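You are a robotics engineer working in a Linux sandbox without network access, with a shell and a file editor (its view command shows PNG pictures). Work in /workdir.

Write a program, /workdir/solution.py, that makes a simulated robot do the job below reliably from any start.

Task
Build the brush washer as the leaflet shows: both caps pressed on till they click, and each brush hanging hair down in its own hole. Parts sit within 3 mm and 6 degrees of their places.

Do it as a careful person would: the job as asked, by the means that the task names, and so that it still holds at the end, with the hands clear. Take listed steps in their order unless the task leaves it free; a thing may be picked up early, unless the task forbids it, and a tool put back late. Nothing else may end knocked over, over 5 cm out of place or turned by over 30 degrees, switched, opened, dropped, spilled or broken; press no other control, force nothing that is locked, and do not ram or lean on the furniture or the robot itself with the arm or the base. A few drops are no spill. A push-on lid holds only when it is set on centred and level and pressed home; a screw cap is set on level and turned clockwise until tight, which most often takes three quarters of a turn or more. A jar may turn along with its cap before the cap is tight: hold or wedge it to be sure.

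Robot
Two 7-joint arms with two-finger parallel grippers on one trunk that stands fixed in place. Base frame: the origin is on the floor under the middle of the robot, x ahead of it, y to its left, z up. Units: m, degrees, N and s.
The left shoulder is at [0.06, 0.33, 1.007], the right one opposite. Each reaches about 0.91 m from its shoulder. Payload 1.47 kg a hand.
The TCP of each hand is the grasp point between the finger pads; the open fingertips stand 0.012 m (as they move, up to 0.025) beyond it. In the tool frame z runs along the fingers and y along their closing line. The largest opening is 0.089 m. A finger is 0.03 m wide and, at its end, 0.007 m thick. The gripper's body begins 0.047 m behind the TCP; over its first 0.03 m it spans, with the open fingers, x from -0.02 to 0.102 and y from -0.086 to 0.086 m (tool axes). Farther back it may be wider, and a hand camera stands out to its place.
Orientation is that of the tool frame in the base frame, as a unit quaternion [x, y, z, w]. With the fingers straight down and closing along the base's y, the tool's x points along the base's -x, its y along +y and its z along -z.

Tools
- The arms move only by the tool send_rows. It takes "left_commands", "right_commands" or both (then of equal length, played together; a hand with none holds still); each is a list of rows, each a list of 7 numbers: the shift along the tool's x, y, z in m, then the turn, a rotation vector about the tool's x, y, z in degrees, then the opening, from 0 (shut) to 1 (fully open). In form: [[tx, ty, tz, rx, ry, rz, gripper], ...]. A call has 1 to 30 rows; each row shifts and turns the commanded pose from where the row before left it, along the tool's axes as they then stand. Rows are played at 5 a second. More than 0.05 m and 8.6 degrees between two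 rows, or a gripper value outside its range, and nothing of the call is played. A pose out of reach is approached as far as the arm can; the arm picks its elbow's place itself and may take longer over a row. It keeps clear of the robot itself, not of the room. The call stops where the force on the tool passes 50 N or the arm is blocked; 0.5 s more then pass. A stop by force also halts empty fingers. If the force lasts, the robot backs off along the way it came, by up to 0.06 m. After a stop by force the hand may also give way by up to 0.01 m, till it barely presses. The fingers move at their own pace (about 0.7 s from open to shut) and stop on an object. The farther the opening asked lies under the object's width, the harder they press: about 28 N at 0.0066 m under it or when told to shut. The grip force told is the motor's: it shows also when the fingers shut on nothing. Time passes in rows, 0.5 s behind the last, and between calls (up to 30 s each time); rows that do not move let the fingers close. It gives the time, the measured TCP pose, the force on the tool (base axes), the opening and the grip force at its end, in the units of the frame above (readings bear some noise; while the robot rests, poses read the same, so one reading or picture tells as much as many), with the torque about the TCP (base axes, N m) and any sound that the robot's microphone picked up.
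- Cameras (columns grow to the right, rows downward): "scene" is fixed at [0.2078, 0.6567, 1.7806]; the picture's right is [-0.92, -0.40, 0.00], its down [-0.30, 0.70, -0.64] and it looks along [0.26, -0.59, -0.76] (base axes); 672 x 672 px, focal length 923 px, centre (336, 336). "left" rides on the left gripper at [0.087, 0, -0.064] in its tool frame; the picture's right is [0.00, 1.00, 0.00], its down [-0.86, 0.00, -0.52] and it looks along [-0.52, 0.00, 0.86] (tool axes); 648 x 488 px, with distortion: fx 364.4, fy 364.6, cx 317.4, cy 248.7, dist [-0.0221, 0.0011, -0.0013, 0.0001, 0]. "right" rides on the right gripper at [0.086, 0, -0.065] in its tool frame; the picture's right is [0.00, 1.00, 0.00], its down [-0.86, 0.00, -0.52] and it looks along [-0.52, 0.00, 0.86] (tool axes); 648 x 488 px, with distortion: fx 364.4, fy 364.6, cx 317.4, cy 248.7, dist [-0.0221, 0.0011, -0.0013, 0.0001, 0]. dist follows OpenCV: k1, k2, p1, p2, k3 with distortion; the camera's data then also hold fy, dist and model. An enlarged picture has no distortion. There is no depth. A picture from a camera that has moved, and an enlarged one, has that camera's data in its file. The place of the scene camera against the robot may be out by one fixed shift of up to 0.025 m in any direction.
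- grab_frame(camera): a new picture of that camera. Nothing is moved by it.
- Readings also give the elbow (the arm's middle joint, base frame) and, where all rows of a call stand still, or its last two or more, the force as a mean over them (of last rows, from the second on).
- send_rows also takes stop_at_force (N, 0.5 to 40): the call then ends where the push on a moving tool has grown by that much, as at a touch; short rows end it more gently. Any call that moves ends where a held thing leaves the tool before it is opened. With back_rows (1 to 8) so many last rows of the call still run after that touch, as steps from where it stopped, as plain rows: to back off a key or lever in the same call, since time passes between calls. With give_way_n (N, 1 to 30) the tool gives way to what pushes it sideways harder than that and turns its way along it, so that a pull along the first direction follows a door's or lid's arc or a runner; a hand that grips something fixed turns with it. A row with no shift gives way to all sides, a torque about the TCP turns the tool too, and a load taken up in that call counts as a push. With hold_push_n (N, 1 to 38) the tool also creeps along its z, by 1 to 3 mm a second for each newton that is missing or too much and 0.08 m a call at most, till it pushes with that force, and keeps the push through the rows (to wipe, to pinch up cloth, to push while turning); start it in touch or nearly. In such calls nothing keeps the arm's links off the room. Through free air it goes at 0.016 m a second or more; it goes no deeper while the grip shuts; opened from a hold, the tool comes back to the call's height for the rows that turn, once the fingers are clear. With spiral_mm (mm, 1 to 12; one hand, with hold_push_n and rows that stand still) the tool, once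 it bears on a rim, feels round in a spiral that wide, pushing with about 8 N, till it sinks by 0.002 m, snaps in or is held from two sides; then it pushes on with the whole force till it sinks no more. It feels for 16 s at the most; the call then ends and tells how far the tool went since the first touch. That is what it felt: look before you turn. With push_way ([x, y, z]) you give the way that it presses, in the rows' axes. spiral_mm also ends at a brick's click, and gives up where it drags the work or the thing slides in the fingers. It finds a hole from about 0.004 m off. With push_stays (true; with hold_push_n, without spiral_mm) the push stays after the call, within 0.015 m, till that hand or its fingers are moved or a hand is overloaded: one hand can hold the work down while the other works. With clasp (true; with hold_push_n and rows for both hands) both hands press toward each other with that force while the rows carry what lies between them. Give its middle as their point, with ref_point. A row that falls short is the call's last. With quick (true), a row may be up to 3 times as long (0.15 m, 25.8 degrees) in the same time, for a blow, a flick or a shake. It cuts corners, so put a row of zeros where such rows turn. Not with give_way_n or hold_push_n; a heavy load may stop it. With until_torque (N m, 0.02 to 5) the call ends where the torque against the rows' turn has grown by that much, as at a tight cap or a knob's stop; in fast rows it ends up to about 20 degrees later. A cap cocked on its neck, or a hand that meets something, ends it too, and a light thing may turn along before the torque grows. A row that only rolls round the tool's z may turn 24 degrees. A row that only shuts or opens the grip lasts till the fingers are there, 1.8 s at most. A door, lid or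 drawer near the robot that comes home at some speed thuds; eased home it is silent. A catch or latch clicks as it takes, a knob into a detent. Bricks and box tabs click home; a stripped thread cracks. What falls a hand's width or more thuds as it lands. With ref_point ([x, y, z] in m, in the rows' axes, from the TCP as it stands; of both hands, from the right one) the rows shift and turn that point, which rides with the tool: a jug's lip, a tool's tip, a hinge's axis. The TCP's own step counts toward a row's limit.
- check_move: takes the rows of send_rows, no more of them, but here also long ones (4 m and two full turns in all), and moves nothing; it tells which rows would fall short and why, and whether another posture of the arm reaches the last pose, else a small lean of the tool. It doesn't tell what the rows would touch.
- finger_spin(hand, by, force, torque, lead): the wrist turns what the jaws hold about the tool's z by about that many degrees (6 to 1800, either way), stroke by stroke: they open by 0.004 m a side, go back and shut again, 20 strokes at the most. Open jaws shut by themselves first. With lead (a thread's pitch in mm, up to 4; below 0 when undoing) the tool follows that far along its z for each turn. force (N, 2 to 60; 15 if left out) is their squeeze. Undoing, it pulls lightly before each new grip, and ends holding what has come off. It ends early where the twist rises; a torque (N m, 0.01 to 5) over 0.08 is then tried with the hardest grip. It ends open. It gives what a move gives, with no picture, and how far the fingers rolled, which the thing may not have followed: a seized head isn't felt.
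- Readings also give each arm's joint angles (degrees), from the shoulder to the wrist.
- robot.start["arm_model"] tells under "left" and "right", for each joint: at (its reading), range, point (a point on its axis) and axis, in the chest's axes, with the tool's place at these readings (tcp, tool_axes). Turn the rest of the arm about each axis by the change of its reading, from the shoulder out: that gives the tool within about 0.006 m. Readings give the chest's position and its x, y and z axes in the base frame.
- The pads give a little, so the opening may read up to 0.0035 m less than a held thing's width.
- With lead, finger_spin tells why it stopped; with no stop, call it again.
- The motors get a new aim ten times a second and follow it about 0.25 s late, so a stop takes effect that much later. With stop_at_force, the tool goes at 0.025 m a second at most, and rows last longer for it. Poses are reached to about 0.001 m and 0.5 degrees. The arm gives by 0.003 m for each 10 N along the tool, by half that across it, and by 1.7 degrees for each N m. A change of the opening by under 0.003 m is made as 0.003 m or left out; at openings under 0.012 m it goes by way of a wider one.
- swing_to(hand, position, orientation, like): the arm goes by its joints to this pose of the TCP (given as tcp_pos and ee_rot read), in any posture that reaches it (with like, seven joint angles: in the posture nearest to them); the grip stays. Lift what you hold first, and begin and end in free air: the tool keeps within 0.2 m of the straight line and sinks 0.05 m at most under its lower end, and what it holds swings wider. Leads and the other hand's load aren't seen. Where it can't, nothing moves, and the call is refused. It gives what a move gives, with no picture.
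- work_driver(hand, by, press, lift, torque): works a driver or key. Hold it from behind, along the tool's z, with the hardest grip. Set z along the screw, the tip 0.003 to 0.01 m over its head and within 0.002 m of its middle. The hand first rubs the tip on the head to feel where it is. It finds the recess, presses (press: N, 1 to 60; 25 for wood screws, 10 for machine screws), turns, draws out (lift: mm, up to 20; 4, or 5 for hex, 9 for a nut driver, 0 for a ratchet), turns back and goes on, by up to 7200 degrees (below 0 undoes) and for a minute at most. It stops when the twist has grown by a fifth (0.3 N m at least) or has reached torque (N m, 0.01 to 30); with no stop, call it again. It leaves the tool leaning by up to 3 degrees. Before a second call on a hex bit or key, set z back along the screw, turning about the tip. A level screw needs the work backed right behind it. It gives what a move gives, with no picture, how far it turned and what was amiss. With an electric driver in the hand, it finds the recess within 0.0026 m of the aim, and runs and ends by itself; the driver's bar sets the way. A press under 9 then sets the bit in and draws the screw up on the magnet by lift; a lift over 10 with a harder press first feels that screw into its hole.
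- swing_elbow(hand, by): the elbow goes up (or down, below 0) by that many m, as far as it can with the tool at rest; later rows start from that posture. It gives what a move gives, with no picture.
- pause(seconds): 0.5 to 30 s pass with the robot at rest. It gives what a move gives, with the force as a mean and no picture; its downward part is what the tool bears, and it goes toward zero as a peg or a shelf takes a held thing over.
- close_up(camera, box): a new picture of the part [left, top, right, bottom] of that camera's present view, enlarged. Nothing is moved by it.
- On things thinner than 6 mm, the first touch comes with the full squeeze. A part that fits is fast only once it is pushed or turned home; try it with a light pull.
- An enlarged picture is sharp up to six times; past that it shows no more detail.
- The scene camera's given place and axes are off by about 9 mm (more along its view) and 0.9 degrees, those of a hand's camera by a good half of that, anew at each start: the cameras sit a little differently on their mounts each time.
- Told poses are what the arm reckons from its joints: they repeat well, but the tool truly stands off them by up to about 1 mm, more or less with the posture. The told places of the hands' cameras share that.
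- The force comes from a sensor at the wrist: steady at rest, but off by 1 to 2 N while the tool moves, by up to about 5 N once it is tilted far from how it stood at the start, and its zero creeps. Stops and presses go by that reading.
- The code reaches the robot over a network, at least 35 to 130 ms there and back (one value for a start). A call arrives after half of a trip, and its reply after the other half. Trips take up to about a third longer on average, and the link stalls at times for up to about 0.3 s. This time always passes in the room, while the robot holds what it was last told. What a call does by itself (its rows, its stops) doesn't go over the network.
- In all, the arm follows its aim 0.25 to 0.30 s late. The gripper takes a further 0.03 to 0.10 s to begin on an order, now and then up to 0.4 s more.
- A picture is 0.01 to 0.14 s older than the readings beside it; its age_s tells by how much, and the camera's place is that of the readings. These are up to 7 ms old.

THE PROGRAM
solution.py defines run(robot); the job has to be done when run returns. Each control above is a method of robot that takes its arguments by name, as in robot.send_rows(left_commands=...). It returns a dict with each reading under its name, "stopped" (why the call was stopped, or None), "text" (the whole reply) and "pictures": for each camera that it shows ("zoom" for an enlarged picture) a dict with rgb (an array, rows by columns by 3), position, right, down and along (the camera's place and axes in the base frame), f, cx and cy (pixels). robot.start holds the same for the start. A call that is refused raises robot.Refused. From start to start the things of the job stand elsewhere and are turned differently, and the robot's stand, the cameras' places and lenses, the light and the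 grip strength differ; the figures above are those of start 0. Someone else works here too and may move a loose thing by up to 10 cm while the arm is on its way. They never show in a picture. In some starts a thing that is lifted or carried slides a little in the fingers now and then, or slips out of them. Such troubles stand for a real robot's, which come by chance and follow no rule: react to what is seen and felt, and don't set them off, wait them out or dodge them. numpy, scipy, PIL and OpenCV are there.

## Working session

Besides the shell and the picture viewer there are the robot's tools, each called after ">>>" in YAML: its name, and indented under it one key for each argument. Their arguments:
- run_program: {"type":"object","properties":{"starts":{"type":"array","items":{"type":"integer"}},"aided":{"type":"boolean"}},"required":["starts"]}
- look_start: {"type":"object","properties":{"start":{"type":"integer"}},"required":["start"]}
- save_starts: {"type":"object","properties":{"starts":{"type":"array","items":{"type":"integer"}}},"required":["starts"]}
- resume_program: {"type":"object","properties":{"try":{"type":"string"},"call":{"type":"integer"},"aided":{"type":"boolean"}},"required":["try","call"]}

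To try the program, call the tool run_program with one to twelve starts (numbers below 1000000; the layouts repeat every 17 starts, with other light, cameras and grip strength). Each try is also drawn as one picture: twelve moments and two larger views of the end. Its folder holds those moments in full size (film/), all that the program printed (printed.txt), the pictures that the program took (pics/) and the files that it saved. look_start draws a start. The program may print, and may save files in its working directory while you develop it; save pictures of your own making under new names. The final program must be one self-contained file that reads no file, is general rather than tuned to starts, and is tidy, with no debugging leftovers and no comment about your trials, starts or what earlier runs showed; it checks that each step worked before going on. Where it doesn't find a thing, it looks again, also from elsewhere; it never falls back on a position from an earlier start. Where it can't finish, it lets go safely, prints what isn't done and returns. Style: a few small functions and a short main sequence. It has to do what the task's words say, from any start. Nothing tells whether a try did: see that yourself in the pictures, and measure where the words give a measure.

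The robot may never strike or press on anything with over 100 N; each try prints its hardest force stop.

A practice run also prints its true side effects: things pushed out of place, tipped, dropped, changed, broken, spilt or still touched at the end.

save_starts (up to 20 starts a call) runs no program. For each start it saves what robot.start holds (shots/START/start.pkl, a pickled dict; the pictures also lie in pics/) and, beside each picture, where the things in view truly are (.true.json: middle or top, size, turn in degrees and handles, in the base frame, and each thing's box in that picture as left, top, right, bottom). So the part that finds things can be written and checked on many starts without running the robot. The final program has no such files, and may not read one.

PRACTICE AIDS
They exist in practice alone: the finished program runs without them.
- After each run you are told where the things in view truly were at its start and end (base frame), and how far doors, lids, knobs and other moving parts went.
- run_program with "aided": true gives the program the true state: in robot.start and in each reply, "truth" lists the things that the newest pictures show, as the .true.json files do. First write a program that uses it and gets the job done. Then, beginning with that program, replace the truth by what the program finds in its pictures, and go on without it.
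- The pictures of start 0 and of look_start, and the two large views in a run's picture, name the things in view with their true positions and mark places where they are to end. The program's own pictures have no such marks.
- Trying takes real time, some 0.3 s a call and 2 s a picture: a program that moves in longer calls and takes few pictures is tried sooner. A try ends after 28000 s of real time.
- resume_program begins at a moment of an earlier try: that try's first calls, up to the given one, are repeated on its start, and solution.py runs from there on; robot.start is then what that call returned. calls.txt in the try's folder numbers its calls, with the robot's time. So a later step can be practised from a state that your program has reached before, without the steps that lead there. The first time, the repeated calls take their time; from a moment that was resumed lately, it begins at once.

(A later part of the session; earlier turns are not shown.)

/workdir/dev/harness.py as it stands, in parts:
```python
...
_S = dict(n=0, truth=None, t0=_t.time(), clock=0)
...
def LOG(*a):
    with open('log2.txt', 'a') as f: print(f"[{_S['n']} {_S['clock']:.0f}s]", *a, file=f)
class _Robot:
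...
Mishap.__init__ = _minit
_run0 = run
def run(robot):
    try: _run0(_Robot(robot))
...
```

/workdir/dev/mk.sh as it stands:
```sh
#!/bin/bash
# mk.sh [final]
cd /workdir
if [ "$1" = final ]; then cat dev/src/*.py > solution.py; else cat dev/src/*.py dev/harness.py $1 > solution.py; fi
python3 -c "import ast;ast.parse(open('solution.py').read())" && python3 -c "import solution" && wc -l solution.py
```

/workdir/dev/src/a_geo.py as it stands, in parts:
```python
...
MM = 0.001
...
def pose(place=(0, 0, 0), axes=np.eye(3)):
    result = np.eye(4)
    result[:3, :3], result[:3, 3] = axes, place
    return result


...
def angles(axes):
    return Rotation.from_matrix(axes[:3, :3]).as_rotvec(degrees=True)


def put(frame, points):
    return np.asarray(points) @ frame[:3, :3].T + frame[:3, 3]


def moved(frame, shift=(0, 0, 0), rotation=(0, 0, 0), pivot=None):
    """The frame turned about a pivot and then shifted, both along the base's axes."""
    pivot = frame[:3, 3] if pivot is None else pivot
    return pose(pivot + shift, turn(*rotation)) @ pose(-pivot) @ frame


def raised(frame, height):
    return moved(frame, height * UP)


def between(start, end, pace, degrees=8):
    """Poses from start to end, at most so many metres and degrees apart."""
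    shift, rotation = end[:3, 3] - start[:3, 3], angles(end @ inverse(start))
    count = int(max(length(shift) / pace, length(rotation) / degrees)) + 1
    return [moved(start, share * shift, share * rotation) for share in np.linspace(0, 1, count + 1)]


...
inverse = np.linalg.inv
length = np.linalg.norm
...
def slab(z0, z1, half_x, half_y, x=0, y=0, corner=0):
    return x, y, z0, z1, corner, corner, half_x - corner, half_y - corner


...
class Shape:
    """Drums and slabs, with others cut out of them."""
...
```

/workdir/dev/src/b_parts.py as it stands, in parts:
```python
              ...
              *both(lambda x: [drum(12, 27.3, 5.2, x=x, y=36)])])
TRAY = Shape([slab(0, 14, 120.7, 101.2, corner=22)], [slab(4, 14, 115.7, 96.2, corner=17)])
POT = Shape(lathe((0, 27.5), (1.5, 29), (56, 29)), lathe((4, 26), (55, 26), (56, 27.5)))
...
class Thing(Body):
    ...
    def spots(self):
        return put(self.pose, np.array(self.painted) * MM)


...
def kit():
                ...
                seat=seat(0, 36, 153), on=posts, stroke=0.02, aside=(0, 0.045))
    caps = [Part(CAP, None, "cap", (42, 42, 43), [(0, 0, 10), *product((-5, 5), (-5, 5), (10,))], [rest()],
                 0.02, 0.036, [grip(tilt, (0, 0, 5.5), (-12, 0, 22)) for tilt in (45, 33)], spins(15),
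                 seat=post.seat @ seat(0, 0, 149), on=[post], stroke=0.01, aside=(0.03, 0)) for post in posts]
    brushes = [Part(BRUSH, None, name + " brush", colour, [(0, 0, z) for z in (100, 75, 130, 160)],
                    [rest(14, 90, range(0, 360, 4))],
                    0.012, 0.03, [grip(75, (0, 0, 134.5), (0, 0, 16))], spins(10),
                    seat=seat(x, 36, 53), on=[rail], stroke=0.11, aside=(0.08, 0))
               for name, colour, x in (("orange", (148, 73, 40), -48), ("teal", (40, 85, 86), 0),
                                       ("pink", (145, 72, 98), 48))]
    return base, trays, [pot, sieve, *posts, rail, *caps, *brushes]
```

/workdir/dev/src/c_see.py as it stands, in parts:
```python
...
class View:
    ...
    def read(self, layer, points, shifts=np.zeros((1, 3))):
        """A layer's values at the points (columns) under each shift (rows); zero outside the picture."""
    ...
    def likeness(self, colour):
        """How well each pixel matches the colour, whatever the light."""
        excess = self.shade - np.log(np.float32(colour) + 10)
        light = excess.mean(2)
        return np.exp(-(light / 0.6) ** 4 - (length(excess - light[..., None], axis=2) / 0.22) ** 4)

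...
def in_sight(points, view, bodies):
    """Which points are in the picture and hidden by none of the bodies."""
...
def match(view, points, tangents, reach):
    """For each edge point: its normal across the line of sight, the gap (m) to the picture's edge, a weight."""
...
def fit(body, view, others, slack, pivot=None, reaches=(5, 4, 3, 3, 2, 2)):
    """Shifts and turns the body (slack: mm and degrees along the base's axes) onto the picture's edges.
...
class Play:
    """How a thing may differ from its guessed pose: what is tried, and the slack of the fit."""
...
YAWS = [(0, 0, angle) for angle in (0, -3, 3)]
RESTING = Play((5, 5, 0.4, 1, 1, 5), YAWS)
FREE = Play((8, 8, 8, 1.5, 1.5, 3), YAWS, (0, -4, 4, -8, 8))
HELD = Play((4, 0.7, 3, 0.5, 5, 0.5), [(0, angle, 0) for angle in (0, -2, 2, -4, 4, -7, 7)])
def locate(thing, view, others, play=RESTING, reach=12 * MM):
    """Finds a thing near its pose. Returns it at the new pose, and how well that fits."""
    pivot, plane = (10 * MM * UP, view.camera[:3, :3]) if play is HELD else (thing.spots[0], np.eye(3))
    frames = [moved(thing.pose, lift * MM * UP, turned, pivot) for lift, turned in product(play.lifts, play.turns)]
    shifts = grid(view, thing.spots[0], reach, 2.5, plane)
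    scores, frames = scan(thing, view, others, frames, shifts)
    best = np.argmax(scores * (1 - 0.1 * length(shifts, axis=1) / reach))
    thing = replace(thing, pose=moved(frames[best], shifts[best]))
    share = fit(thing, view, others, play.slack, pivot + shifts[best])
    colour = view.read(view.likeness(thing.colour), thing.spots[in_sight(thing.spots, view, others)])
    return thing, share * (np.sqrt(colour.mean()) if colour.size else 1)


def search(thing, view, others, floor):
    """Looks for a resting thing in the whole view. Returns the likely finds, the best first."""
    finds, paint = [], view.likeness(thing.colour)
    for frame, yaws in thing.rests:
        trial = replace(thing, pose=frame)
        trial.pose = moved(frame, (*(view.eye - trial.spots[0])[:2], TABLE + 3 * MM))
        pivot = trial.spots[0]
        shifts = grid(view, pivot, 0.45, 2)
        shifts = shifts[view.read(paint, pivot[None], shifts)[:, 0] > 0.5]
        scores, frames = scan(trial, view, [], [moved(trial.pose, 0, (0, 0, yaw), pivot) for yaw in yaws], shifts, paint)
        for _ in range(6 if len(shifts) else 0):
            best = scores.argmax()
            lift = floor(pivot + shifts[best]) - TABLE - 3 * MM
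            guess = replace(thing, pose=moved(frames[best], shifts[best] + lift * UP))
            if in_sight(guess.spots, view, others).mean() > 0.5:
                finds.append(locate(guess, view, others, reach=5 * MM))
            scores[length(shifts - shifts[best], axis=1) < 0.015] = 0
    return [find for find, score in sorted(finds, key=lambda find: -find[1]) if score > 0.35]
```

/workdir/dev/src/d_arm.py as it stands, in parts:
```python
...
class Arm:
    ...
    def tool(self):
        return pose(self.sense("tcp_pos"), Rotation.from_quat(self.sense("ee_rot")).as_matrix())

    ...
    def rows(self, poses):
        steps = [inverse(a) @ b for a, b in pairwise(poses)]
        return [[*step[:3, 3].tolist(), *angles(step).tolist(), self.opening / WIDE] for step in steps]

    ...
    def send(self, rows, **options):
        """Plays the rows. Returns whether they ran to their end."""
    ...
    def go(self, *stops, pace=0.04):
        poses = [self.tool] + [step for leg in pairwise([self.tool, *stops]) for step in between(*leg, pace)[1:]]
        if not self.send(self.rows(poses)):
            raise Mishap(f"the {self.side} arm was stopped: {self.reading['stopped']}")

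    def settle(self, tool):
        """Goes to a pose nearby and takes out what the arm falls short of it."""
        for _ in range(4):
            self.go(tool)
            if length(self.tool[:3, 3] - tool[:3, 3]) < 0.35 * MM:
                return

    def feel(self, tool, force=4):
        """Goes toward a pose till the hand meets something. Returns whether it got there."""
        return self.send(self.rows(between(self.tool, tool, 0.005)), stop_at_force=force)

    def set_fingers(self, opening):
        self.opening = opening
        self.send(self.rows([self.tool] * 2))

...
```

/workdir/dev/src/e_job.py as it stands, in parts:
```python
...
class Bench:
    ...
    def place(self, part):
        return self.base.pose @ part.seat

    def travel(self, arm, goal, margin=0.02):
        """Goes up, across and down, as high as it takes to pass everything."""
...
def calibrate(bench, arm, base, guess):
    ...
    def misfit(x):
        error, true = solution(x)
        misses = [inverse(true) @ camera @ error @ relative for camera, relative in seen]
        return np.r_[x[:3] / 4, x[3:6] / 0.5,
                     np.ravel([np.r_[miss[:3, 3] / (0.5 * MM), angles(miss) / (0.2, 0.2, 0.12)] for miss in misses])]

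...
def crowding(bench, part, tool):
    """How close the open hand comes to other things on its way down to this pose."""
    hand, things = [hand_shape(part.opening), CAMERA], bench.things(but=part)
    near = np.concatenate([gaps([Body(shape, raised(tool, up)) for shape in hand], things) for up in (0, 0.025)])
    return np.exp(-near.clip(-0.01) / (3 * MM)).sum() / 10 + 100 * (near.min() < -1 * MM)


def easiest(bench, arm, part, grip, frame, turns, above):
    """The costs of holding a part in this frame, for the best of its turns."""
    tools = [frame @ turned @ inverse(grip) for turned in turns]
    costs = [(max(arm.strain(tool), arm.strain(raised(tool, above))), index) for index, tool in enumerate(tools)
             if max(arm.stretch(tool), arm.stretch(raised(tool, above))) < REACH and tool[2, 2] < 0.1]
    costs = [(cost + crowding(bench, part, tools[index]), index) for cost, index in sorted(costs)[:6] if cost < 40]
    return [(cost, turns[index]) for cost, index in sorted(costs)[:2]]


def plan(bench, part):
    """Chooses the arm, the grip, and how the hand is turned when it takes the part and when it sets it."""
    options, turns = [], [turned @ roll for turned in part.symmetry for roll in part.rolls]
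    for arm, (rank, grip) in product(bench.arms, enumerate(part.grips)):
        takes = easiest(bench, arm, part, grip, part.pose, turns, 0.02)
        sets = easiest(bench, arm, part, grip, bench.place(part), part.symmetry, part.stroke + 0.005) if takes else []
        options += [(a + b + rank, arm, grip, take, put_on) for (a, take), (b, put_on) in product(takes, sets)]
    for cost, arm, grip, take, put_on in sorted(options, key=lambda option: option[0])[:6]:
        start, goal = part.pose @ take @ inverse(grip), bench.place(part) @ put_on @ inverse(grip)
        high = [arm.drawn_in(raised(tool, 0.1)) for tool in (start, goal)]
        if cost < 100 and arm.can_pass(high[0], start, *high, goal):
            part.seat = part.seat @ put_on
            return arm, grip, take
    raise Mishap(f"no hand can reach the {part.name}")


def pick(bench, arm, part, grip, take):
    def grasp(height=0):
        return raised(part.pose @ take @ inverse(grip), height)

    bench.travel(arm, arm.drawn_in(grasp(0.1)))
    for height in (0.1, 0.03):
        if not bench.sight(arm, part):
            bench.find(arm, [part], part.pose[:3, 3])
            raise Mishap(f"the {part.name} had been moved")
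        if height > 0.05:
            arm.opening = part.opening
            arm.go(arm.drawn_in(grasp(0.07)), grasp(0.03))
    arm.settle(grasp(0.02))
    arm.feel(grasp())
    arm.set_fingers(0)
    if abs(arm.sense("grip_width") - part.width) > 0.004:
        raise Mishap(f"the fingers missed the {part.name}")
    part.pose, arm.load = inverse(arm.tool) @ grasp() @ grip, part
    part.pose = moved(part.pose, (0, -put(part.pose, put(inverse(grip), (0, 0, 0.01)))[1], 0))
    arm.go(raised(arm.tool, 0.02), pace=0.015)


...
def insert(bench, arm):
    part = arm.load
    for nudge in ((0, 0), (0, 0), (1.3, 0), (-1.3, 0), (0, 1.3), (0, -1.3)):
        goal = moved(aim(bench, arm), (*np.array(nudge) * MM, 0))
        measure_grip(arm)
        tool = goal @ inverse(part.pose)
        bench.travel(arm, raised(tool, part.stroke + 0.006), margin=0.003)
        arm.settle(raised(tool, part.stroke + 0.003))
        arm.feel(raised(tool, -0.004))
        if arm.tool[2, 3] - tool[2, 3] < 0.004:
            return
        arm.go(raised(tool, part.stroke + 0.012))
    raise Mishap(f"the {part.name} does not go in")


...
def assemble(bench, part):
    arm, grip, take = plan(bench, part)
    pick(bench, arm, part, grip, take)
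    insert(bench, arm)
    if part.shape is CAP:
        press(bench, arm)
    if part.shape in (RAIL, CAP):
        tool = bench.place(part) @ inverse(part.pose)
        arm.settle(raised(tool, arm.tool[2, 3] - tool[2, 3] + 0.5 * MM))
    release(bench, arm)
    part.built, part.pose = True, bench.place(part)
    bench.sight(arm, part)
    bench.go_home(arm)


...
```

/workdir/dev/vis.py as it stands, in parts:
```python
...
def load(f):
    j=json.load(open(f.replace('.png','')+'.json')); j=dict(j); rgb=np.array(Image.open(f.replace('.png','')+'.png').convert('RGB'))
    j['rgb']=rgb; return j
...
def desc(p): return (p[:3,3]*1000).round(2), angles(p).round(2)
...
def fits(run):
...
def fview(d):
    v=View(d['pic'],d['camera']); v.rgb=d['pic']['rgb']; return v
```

View /workdir/out/a.png

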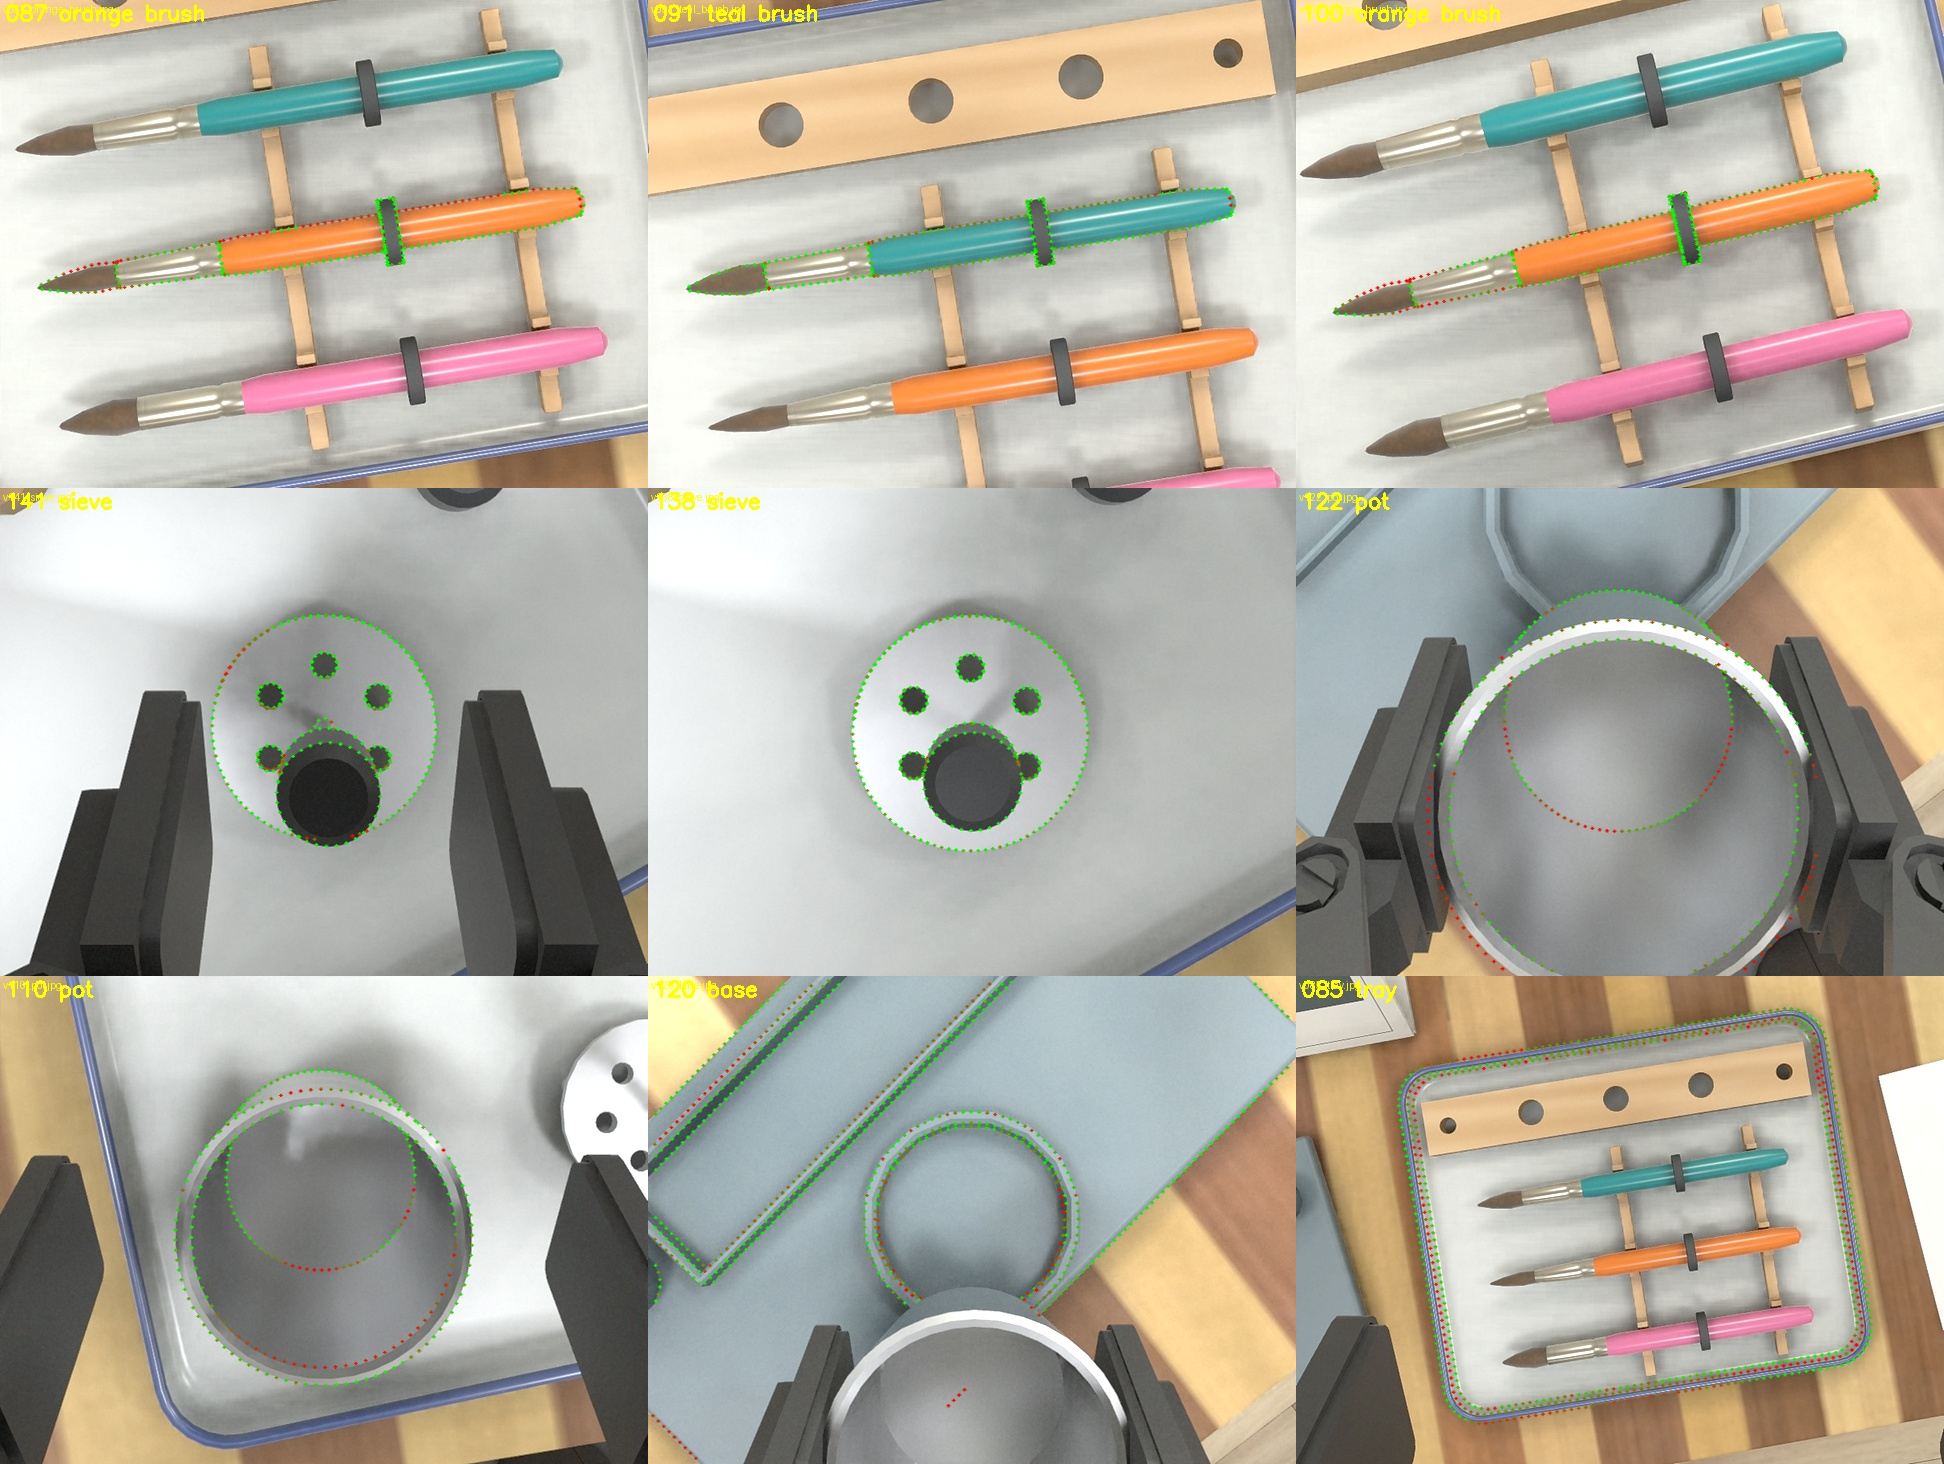

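```bash
cd /workdir; python3 - <<'E'
s=open('dev/src/c_see.py').read()
s=s.replace('''    share = fit(thing, view, others, play.slack, pivot + shifts[best])
    colour = view.read(view.likeness(thing.colour), thing.spots[in_sight(thing.spots, view, others)])
    return thing, share * (np.sqrt(colour.mean()) if colour.size else 1)
''','''    return thing, fit(thing, view, others, play.slack, pivot + shifts[best])
''')
s=s.replace("FREE = Play((8, 8, 8, 1.5, 1.5, 3), YAWS, (0, -4, 4, -8, 8))","FREE = Play((8, 8, 8, 1.5, 1.5, 3), YAWS, range(-24, 25, 4))")
s=s.replace('''        excess = self.shade - np.log(np.float32(colour) + 10)
        light = excess.mean(2)
        return np.exp(-(light / 0.6) ** 4 - (length(excess - light[..., None], axis=2) / 0.22) ** 4)''','''        shade = np.log(np.float32(colour) + 10)
        light = (self.shade - shade).mean(2)
        tint = length(self.shade - shade - light[..., None], axis=2)
        return np.exp(-(light / 0.6) ** 4 - (tint / (0.2 + 0.3 * shade.std())) ** 4)''')
s=s.replace("if score > 0.35]","if score > 0.3]")
open('dev/src/c_see.py','w').write(s)
s=open('dev/src/b_parts.py').read()
s=s.replace("TRAY = Shape([slab(0, 14, 120.7, 101.2, corner=22)], [slab(4, 14, 115.7, 96.2, corner=17)])","TRAY = Shape([slab(0, 4, 118.2, 98.7, corner=20), slab(12.5, 14, 120.7, 101.2, corner=22)],\n             [slab(12.5, 14, 115.7, 96.2, corner=17)])")
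s=s.replace("(148, 73, 40)","(146, 68, 29)").replace("(40, 85, 86)","(32, 86, 86)").replace("(145, 72, 98)","(145, 68, 95)")
open('dev/src/b_parts.py','w').write(s)
s=open('dev/src/e_job.py').read()
s=s.replace("np.r_[x[:3] / 4, x[3:6] / 0.5,","np.r_[x[:3] / (4, 4, 8), x[3:6] / 0.5,")
s=s.replace('''    arm.feel(grasp())
''','''    if not arm.feel(grasp()):
        arm.go(raised(arm.tool, 1 * MM))
''')
open('dev/src/e_job.py','w').write(s)
E
cat > dev/t8.py <<'E'
exec(open('/workdir/dev/vis.py').read())
for d in fits('015'):
    if d['thing'].name=='tray' or d['play']=='FREE':
        v=fview(d); t,q=locate(d['thing'],v,d['others'],eval(d['play']),.02); print(d['n'],t.name,round(q,2),desc(t.pose))
E
python3 dev/t8.py; dev/mk.sh
```

```text
8 base 0.76 (array([ 639.3 , -139.88,  752.8 ]), array([ -0.32,  -0.12, -82.36]))
11 base 0.84 (array([ 642.54, -140.35,  753.43]), array([ -0.06,  -0.33, -82.39]))
14 base 0.8 (array([ 637.92, -139.22,  752.92]), array([ -0.36,  -0.02, -82.38]))
19 tray 0.64 (array([634.4 , 144.94, 759.95]), array([-0.08,  0.56, 92.93]))
35 base 0.8 (array([ 643.44, -140.53,  743.59]), array([ -0.43,  -0.08, -82.59]))
38 base 0.81 (array([ 646.49, -135.6 ,  743.69]), array([  0.16,  -0.41, -82.62]))
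41 base 0.85 (array([ 642.5 , -142.31,  744.27]), array([ -0.22,  -0.16, -82.6 ]))
47 base 0.8 (array([ 643.64, -140.68,  743.54]), array([ -0.4 ,  -0.04, -82.59]))
50 base 0.8 (array([ 646.18, -135.71,  743.96]), array([  0.2 ,  -0.29, -82.6 ]))
53 base 0.85 (array([ 642.57, -142.72,  744.43]), array([ -0.19,  -0.08, -82.61]))
58 tray 0.54 (array([ 641.41, -424.37,  760.2 ]), array([ 0.37, -0.76, 88.49]))
60 tray 0.53 (array([ 648.67, -423.21,  760.08]), array([-1.32, -0.11, 89.69]))
62 tray 0.27 (array([ 603.58, -423.88,  760.03]), array([-0.17,  0.4 , 91.77]))
83 tray 0.46 (array([ 649.9 , -424.19,  760.14]), array([ 1.16, -2.41, 89.54]))
85 tray 0.48 (array([ 646.04, -420.31,  760.13]), array([-1.01, -0.75, 88.32]))
923 solution.py
```

>>> run_program:
  starts: [5]
  aided: true

```text
start 5: the program ran to its end; ended at 251 s after 200 calls; force stops 0; side effects: none; picture: runs/016_start5/film.png
truly, at the start (base frame, m): washer base middle [0.64, -0.137, 0.774], turned -83.0 degrees; rinsing pot middle [0.592, 0.205, 0.792], turned -87.0 degrees; pot sieve middle [0.596, 0.115, 0.801], turned -87.0 degrees; washer post middle [0.682, 0.214, 0.845], turned -87.0 degrees; washer post middle [0.685, 0.154, 0.845], turned -87.0 degrees; brush rail middle [0.711, -0.422, 0.769], turned -91.0 degrees; orange brush middle [0.621, -0.423, 0.778], turned -1.0 degrees; teal brush middle [0.665, -0.423, 0.778], turned -1.0 degrees; pink brush middle [0.577, -0.422, 0.778], turned -1.0 degrees; post cap middle [0.688, 0.064, 0.772], turned -87.0 degrees; post cap middle [0.634, 0.062, 0.772], turned -87.0 degrees
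truly, at the end (base frame, m): washer base middle [0.64, -0.137, 0.774], turned -83.0 degrees; rinsing pot middle [0.61, -0.14, 0.8], turned -110.0 degrees; pot sieve middle [0.61, -0.14, 0.813], turned -83.0 degrees; washer post middle [0.688, -0.227, 0.853], turned -112.0 degrees; washer post middle [0.664, -0.037, 0.853], turned -110.0 degrees; brush rail middle [0.711, -0.422, 0.769], turned -91.0 degrees; orange brush middle [0.621, -0.423, 0.778], turned -1.0 degrees; teal brush middle [0.665, -0.423, 0.778], turned -1.0 degrees; pink brush middle [0.577, -0.422, 0.778], turned -1.0 degrees; post cap middle [0.688, 0.064, 0.772], turned -87.0 degrees; post cap middle [0.634, 0.062, 0.772], turned -87.0 degrees; hanging part tray middle [0.646, -0.421, 0.768], turned -91.0 degrees
truly, parts that move: brush drawer slides from 0 (shut) to 300 (open) mm: 0 at the start, 0 to 0 on the way, 0 at the end
^^^^^^^^
  File "solution.py", line 726, in plan
    raise Mishap(f"no hand can reach the {part.name}")
<run_path>.Mishap: no hand can reach the rail
```

```bash
cd /workdir; cut -c1-170 runs/016_start5/log2.txt | grep -v "     s[ew]" | grep -v "search\|check" | tail -n +14 | head -150
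```

```text
[43 57s]   see base 0.81 at [ 646.3 -135.6  743.8] moved [  5.7   1.6 -16.2] [-0.1 -0.3 -0.3] err [  6.2   1.4 -16.2] tilt 0
[46 62s]   see base 0.85 at [ 642.6 -142.1  744.2] moved [  2.   -4.9 -15.8] [-0.2  0.  -0.3] err [  2.6  -5.1 -15.8] tilt 0
[46 62s] CAL [ -2.6   1.8 -16.4] [0.04, -0.29, 0.03] [ 640.5 -136.8  760. ] err [0.5 0.2 0. ] tilt 0 res 2.0
[51 68s]   see tray 0.54 at [ 646.8 -423.8  759.7] moved [ 0.3 -3.  -0.3] [-0.   0.2 -0.2] err [ 0.9 -2.8  0.7] tilt 0
[53 71s]   see rail 0.94 at [ 711.9 -422.7  764.5] moved [-0.1 -0.3  0.2] [-0.1 -1.   0. ] err [ 0.9 -0.6  0.5] tilt 0
[55 72s]   see orange brush 0.68 at [ 623.  -336.   777.3] moved [ 0.2 -0.4  0.3] [ 0.2 -0.  -0.2] err [ 0.3  0.  -0.2] tilt 90
[57 74s]   see teal brush 0.78 at [ 667.1 -336.9  778.1] moved [-0.3 -0.4  0.9] [ 0.4 -0.  -0. ] err [ 0.3 -0.8  0.1] tilt 90
[59 76s]   see pink brush 0.70 at [ 578.7 -335.   777.9] moved [ 0.3 -0.5  0.7] [ 0.2 -0.  -0.1] err [ 0.1 -0.   0.3] tilt 90
[62 83s] PLAN pot left grip [0] head -15 roll -0.00 ext 0.355 crowd 0.0; head -38 roll 0.00 ext 0.533 crowd 0.0; 0.7s
[65 88s]   see pot 0.73 at [592.1 204.4 764.1] moved [ 0.6 -0.   0.1] [ 0.  0. -3.] err [ 0.1 -0.6  0.1] tilt 0
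[68 90s]   see pot 0.68 at [592.3 204.4 764.2] moved [0.3 0.  0.1] [-0.1 -0.   2.9] err [ 0.3 -0.6  0.2] tilt 0
[78 103s]   see base 0.73 at [ 640.1 -136.9  759.9] moved [-0.4 -0.1 -0.1] [ 0.  -0.2  0.3] err [ 0.   0.1 -0.1] tilt 0
[80 104s]   held pot 0.58 at [-22.7   1.1  36.9] moved [-0.3  1.1 -0.4] [0.1 0.  0. ] err [-0.5 -0.8  0.2] tilt 0
[91 116s]   see pot 0.76 at [ 610.5 -141.   772.3] moved [ 0.2 -0.1  0.5] [ 0.   0.2 -0.1] err [ 0.5 -1.   0.3] tilt 0
[93 121s] PLAN sieve left grip [0] head -27 roll 0.00 ext 0.380 crowd 0.0; head -22 roll -0.00 ext 0.532 crowd 1.8; 0.6s
[96 128s]   see sieve 0.88 at [596.2 114.7 765.3] moved [0.2 0.3 0.7] [0.1 0.  0. ] err [ 0.3 -0.4  1.3] tilt 0
[99 130s]   see sieve 0.82 at [596.3 114.7 765.4] moved [0.1 0.1 0.1] [0. 0. 0.] err [ 0.4 -0.3  1.4] tilt 0
[109 142s]   see pot 0.83 at [ 610.8 -140.9  772.3] moved [0.3 0.1 0. ] [-0.   0.1  0. ] err [ 0.8 -0.9  0.3] tilt 0
[111 144s]   held sieve 0.73 at [-32.6  -0.1  67.4] moved [ 0.8  0.1 -0.5] [ 0.4 -0.1  0. ] err [ 0.7 -1.2  1.6] tilt 0
[122 157s]   see sieve 0.85 at [ 610.6 -140.9  776.7] moved [0.3 0.  1. ] [ 0.1  0.2 -0.3] err [ 0.6 -1.   0.7] tilt 0
[124 162s] PLAN post left grip [1] head -14 roll 0.00 ext 0.396 crowd 0.0; head -37 roll -0.00 ext 0.602 crowd 0.0; 1.6s
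[127 169s]   see post 0.67 at [681.4 213.7 766.1] moved [ 0.1 -0.4  0.1] [-0.   0.2  0. ] err [ 0.2 -0.3  0.6] tilt 0
[130 171s]   see post 0.91 at [681.5 214.2 766. ] moved [ 0.1  0.5 -0.1] [ 0.1 -0.1  3. ] err [0.2 0.1 0.5] tilt 0
[140 186s]   see base 0.79 at [ 639.6 -137.3  759.9] moved [-0.5 -0.4  0. ] [ 0.1 -0.   0.1] err [-0.5 -0.3 -0.1] tilt 0
[142 187s]   held post 0.72 at [-84.3   1.   93. ] moved [ 0.6  0.9 -0.1] [0.1 0.1 0.1] err [ 0.3 -0.4  1. ] tilt 0
[153 199s]   see post 0.76 at [ 688.1 -226.6  774. ] moved [ 0.1 -0.   0. ] [0.8 0.2 0.1] err [ 0.1 -0.8  0.5] tilt 1
[155 204s] PLAN post left grip [0] head -15 roll -0.00 ext 0.449 crowd 0.0; head -37 roll -0.00 ext 0.506 crowd 0.0; 2.0s
[158 210s]   see post 0.80 at [684.  153.6 766.1] moved [-1.  -0.9 -0. ] [-0.2  0.5 -0.8] err [-0.2 -0.4  0.6] tilt 0
[161 213s]   see post 0.79 at [684.1 153.6 766. ] moved [ 0.2  0.1 -0.1] [ 0. -0.  0.] err [-0.1 -0.4  0.5] tilt 0
[168 222s]   see base 0.68 at [ 640.8 -137.3  759.6] moved [ 1.3 -0.  -0.3] [ 0.   0.8 -0. ] err [ 1.  -0.3 -0.4] tilt 0
[170 223s]   held post 0.72 at [-64.9   0.  110.3] moved [0.5 0.2 0.3] [0.3 0.1 0.2] err [-0.1 -0.9  0.2] tilt 1
[180 232s]   see base 0.69 at [ 640.8 -137.   759.3] moved [-0.1  0.3 -0.3] [ 0.2 -0.1 -0. ] err [ 0.9 -0.1 -0.7] tilt 0
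[182 234s]   held post 0.71 at [-65.6   0.3 109.8] moved [-0.7  0.3 -0.5] [-0.1 -0.3 -0.1] err [-0.4 -0.8  0.7] tilt 1
[193 245s]   see post 0.74 at [663.3 -38.4 773.7] moved [-0.5 -0.3  0.1] [-1.1 -0.3  3.5] err [-0.4 -0.3  0.2] tilt 1
[200 250s] MISHAP no hand can reach the rail
[200 250s] Traceback (most recent call last):
  File "solution.py", line 921, in run
    try: _run0(_Robot(robot))
         ~~~~~^^^^^^^^^^^^^^^
  File "solution.py", line 851, in run
    assemble(bench, part)
    ~~~~~~~~^^^^^^^^^^^^^
  File "solution.py", line 822, in assemble
    arm, grip, take = plan(bench, part)
                      ~~~~^^^^^^^^^^^^^
  File "solution.py", line 908, in plan
    t = _t.time(); r = _plan0(bench, part, *a); arm, grip, take = r[:3]
                       ~~~~~~^^^^^^^^^^^^^^^^^
  File "solution.py", line 726, in plan
    raise Mishap(f"no hand can reach the {part.name}")
<run_path>.Mishap: no hand can reach the rail

[200 250s] END real 284 cpu 19
```

```bash
cd /workdir; grep -A200 "^\[158 " runs/016_start5/log2.txt | cut -c1-260 | grep -v "^  \|^[a-z<]" | head -50
```

```text
[158 210s]   see post 0.80 at [684.  153.6 766.1] moved [-1.  -0.9 -0. ] [-0.2  0.5 -0.8] err [-0.2 -0.4  0.6] tilt 0
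[159 212s]     send l 2 [679.6 154.9 923.4] F [0.0, -0.7, 0.4] w 34.0 q 
[161 213s]   see post 0.79 at [684.1 153.6 766. ] moved [ 0.2  0.1 -0.1] [ 0. -0.  0.] err [-0.1 -0.4  0.5] tilt 0
[162 214s]     send l 1 [679.9 155.  913.5] F [0.0, -0.8, 0.6] w 34.0 q 
[163 216s]     send l 5 [680.6 154.8 893.7] F [-0.2, -0.6, 0.5] w 34.0 q 
[164 217s]     send l 1 [680.8 155.3 893.9] F [0.1, 0.3, 0.7] w 14.1 q 
[165 218s]     send l 2 [680.4 155.3 913.5] F [0.0, -0.8, -0.1] w 14.1 q 
[166 220s]     send l 7 [630.1 -15.3 927.9] F [0.0, -0.7, 0.2] w 14.1 q [-31, 66, 86, 102, -88, 55, 39]
[168 222s]   see base 0.68 at [ 640.8 -137.3  759.6] moved [ 1.3 -0.  -0.3] [ 0.   0.8 -0. ] err [ 1.  -0.3 -0.4] tilt 0
[170 223s]   held post 0.72 at [-64.9   0.  110.3] moved [0.5 0.2 0.3] [0.3 0.1 0.2] err [-0.1 -0.9  0.2] tilt 1
[171 224s]     send l 3 [661.8 -35.1 920.6] F [0.0, -0.7, -0.1] w 14.1 q 
[172 225s]     send l 1 [661.3 -35.  918.7] F [0.0, -0.7, 0.1] w 14.1 q 
[173 226s]     send l 1 [662.2 -34.2 918.5] F [0.2, -0.9, 0.2] w 14.1 q 
[174 227s]     send l 1 [660.8 -34.3 918.3] F [0.1, -0.7, 0.0] w 14.1 q 
[175 228s]     send l 1 [661.7 -35.4 918.3] F [0.2, -0.5, -0.2] w 14.1 q 
[176 229s]     send l 5 [661.2 -35.7 914.1] F [0.3, -0.7, 0.0] w 14.1 q  stopped in row 3 (left hand): the force on the tool changed by as much as was asked; the commanded pose now lies on the row's line, as far along as the tool got
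[177 230s]     send l 1 [661.3 -34.7 927.1] F [0.2, -0.9, -0.1] w 14.1 q 
[178 231s]     send l 3 [633.6 -13.4 927.7] F [-0.2, -1.0, 0.2] w 14.1 q 
[180 232s]   see base 0.69 at [ 640.8 -137.   759.3] moved [-0.1  0.3 -0.3] [ 0.2 -0.1 -0. ] err [ 0.9 -0.1 -0.7] tilt 0
[182 234s]   held post 0.71 at [-65.6   0.3 109.8] moved [-0.7  0.3 -0.5] [-0.1 -0.3 -0.1] err [-0.4 -0.8  0.7] tilt 1
[183 235s]     send l 3 [661.3 -35.5 922. ] F [0.2, -1.1, -0.2] w 14.1 q 
[184 236s]     send l 1 [661.2 -35.  918.5] F [0.2, -0.9, 0.0] w 14.1 q 
[185 237s]     send l 1 [661.3 -34.9 918.8] F [0.3, -1.0, -0.1] w 14.1 q 
[186 238s]     send l 1 [661.3 -34.9 918.8] F [0.2, -0.9, 0.1] w 14.1 q 
[187 239s]     send l 1 [661.6 -36.3 917.4] F [0.1, -0.8, -0.1] w 14.1 q 
[188 241s]     send l 4 [661.2 -35.1 902. ] F [0.2, -1.0, 1.1] w 14.1 q  stopped in row 4 (left hand): the force on the tool changed by as much as was asked; the commanded pose now lies on the row's line, as far along as the tool got
[189 242s]     send l 1 [661.1 -35.1 902. ] F [0.3, -0.9, 0.6] w 33.6 q 
[190 243s]     send l 3 [661.9 -35.4 977.2] F [0.3, -0.9, 0.3] w 33.6 q 
[191 244s]     send l 1 [662.  -35.5 977.3] F [0.2, -0.7, 0.4] w 88.3 q 
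[193 245s]   see post 0.74 at [663.3 -38.4 773.7] moved [-0.5 -0.3  0.1] [-1.1 -0.3  3.5] err [-0.4 -0.3  0.2] tilt 1
[194 250s]     send l 19 [ 421.   451.9 1098.5] F [0.4, -0.7, 0.4] w 88.3 q [-112, 86, 139, 136, -65, 92, 32]
[195 250s]     check right hand would fall short: row 4, 5 (row 4: the arm is stretched; short by 0.244 m and 133.0 degrees; another posture of the arm reaches the last pose)
[196 250s]     check right hand would fall short: row 4, 5 (row 4: the arm is stretched; short by 0.261 m and 147.0 degrees; another posture of the arm reaches the last pose)
[197 250s]     check right hand would fall short: row 4, 5 (row 4: the arm is stretched; short by 0.213 m and 116.0 degrees; another posture of the arm reaches the last pose)
[198 250s]     check right hand would fall short: row 4, 5 (row 4: the arm is stretched; short by 0.242 m and 137.0 degrees; another posture of the arm reaches the last pose)
[199 250s]     check right hand would fall short: row 4, 5 (row 4: the arm is stretched; short by 0.202 m and 134.0 degrees; another posture of the arm reaches the last pose)
[200 250s]     check right hand would fall short: row 4, 5 (row 4: the arm is stretched; short by 0.178 m and 118.0 degrees; another posture of the arm reaches the last pose)
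[200 250s] MISHAP no hand can reach the rail
[200 250s] Traceback (most recent call last):

[200 250s] END real 284 cpu 19
```

```bash
cd /workdir; python3 - <<'E'
s=open('dev/src/d_arm.py').read()
a=s.index('    def settle('); b=s.index('    def set_fingers')
s=s[:a]+'''    def toward(self, tool):
        """The present pose, shifted so that the load's foot or the TCP is where that pose has it."""
        point = self.load.pose[:3, 3] if self.load else np.zeros(3)
        return moved(self.tool, put(tool, point) - put(self.tool, point))

    def sink(self, tool, steps=(6, 3, 0)):
        """Comes down to a pose in short steps, each of which takes out the sideways error."""
        for step in steps:
            self.go(self.toward(raised(tool, step * MM)))

    def feel(self, tool, force=4):
        """Goes toward a pose till the hand meets something. Returns whether it got there."""
        return self.send(self.rows(between(self.tool, self.toward(tool), 0.005)), stop_at_force=force)

'''+s[b:]
open('dev/src/d_arm.py','w').write(s)
s=open('dev/src/e_job.py').read()
s=s.replace("    arm.settle(grasp(0.02))\n","    arm.go(grasp(0.024))\n    arm.sink(grasp(0.018), [0])\n")
s=s.replace('''        bench.travel(arm, raised(tool, part.stroke + 0.006), margin=0.003)
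        arm.settle(raised(tool, part.stroke + 0.003))
''','''        bench.travel(arm, raised(tool, part.stroke + 0.012), margin=0.005)
        arm.sink(raised(tool, part.stroke + 0.002))
''')
s=s.replace("arm.settle(raised(tool, arm.tool[2, 3] - tool[2, 3] + 0.5 * MM))","arm.sink(raised(tool, arm.tool[2, 3] - tool[2, 3] + 0.5 * MM), [0, 0])")
s=s.replace('''    costs = [(cost + crowding(bench, part, tools[index]), index) for cost, index in sorted(costs)[:6] if cost < 40]
    return [(cost, turns[index]) for cost, index in sorted(costs)[:2]]''','''    return [(cost + crowding(bench, part, tools[index]), turns[index], tools[index])
            for cost, index in sorted(costs)[:6] if cost < 40]''')
s=s.replace('''        options += [(a + b + rank, arm, grip, take, put_on) for (a, take), (b, put_on) in product(takes, sets)]
    for cost, arm, grip, take, put_on in sorted(options, key=lambda option: option[0])[:6]:
        start, goal = part.pose @ take @ inverse(grip), bench.place(part) @ put_on @ inverse(grip)
''','''        options += [(a + b + rank + (length(angles(goal @ inverse(start))) / 70) ** 2, arm, grip, take, put_on, start, goal)
                    for (a, take, start), (b, put_on, goal) in product(takes, sets)]
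    for cost, arm, grip, take, put_on, start, goal in sorted(options, key=lambda option: option[0])[:12]:
''')
open('dev/src/e_job.py','w').write(s)
s=open('dev/harness.py').read()
s=s.replace("_run0 = run\n",'''_asm0, _survey0, _RESUME = assemble, survey, None
def assemble(bench, part, *a):
    if _RESUME and part.built: return
    _pk.dump(dict(things=[(t.pose, getattr(t, 'seat', None), getattr(t, 'built', None)) for t in (bench.base, *bench.trays, *bench.parts)], arms=[(a.mount, a.mount_error) for a in bench.arms]), open(f"state{_S['n']}.pkl", 'wb'))
    LOG('=====', part.name); return _asm0(bench, part, *a)
def survey(bench):
    if not _RESUME: return _survey0(bench)
    for t, (p, s, b) in zip((bench.base, *bench.trays, *bench.parts), _RESUME['things']): t.pose, t.seat, t.built = p, s, b
    for a, (m, e) in zip(bench.arms, _RESUME['arms']): a.mount, a.mount_error = m, e
_run0 = run
''')
s=s.replace("    try: _run0(_Robot(robot))",'''    if _RESUME:
        robot.start = dict(robot.pause(seconds=.5), pictures={h: robot.grab_frame(camera=h)['pictures'][h] for h in ('left', 'right')}); _S['n'] = _RESUME['n'] + 3
    try: _run0(_Robot(robot))''')
open('dev/harness.py','w').write(s)
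E
cat > dev/res.py <<'E'
import sys,glob,pickle,base64,subprocess
run,n=sys.argv[1],int(sys.argv[2])
d=pickle.load(open(glob.glob(f'/workdir/runs/{run}*/state{n}.pkl')[0],'rb')); d['n']=n
open('/workdir/dev/_res.py','w').write(f"\nimport base64\n_RESUME=_pk.loads(base64.b64decode({base64.b64encode(pickle.dumps(d))!r}))\n")
subprocess.run(['/workdir/dev/mk.sh','dev/_res.py'])
E
cat > dev/lg.sh <<'E'
#!/bin/bash
# lg.sh run [from-call] [all]
f=$(ls -d /workdir/runs/$1*/ | head -1)log2.txt
awk -v n=${2:-0} '{ if (match($0,/^\[[0-9]+/)) k=substr($0,2,RLENGTH-1)+0; if (k>=n) print }' $f | if [ -z "$3" ]; then grep -v "     s[ew][ni][dn] . [0-9]* .*\(q \|\]\)$" | grep -v "search\|check every"; else cat; fi | sed 's/the force on the tool changed by as much as was asked.*//; s/  */ /g' | cut -c1-${W:-170}
E
chmod +x dev/lg.sh; dev/mk.sh
```

```text
938 solution.py
```

>>> run_program:
  starts: [5]
  aided: true

```text
start 5: the program ran to its end; ended at 87 s after 64 calls; force stops 0; side effects: none; picture: runs/017_start5/film.png
truly, at the start (base frame, m): washer base middle [0.64, -0.137, 0.774], turned -83.0 degrees; rinsing pot middle [0.592, 0.205, 0.792], turned -87.0 degrees; pot sieve middle [0.596, 0.115, 0.801], turned -87.0 degrees; washer post middle [0.682, 0.214, 0.845], turned -87.0 degrees; washer post middle [0.685, 0.154, 0.845], turned -87.0 degrees; brush rail middle [0.711, -0.422, 0.769], turned -91.0 degrees; orange brush middle [0.621, -0.423, 0.778], turned -1.0 degrees; teal brush middle [0.665, -0.423, 0.778], turned -1.0 degrees; pink brush middle [0.577, -0.422, 0.778], turned -1.0 degrees; post cap middle [0.688, 0.064, 0.772], turned -87.0 degrees; post cap middle [0.634, 0.062, 0.772], turned -87.0 degrees
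truly, at the end (base frame, m): washer base middle [0.64, -0.137, 0.774], turned -83.0 degrees; rinsing pot middle [0.592, 0.205, 0.792], turned -87.0 degrees; pot sieve middle [0.596, 0.115, 0.801], turned -87.0 degrees; washer post middle [0.682, 0.214, 0.845], turned -87.0 degrees; washer post middle [0.685, 0.154, 0.845], turned -87.0 degrees; brush rail middle [0.711, -0.422, 0.769], turned -91.0 degrees; orange brush middle [0.621, -0.423, 0.778], turned -1.0 degrees; teal brush middle [0.665, -0.423, 0.778], turned -1.0 degrees; pink brush middle [0.577, -0.422, 0.778], turned -1.0 degrees; post cap middle [0.688, 0.064, 0.772], turned -87.0 degrees; post cap middle [0.634, 0.062, 0.772], turned -87.0 degrees; washer part tray middle [0.63, 0.142, 0.77], turned -87.0 degrees; hanging part tray middle [0.646, -0.421, 0.768], turned -91.0 degrees
truly, parts that move: brush drawer slides from 0 (shut) to 300 (open) mm: 0 at the start, 0 to 0 on the way, 0 at the end
^^^^^^^^^^^^^^^
  File "solution.py", line 740, in pick
    raise Mishap(f"the {part.name} had been moved")
<run_path>.Mishap: the pot had been moved
```

```bash
cd /workdir; ls runs/017*/state*; dev/lg.sh 017 130 | head -120
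```

```text
runs/017_start5/state55.pkl
```

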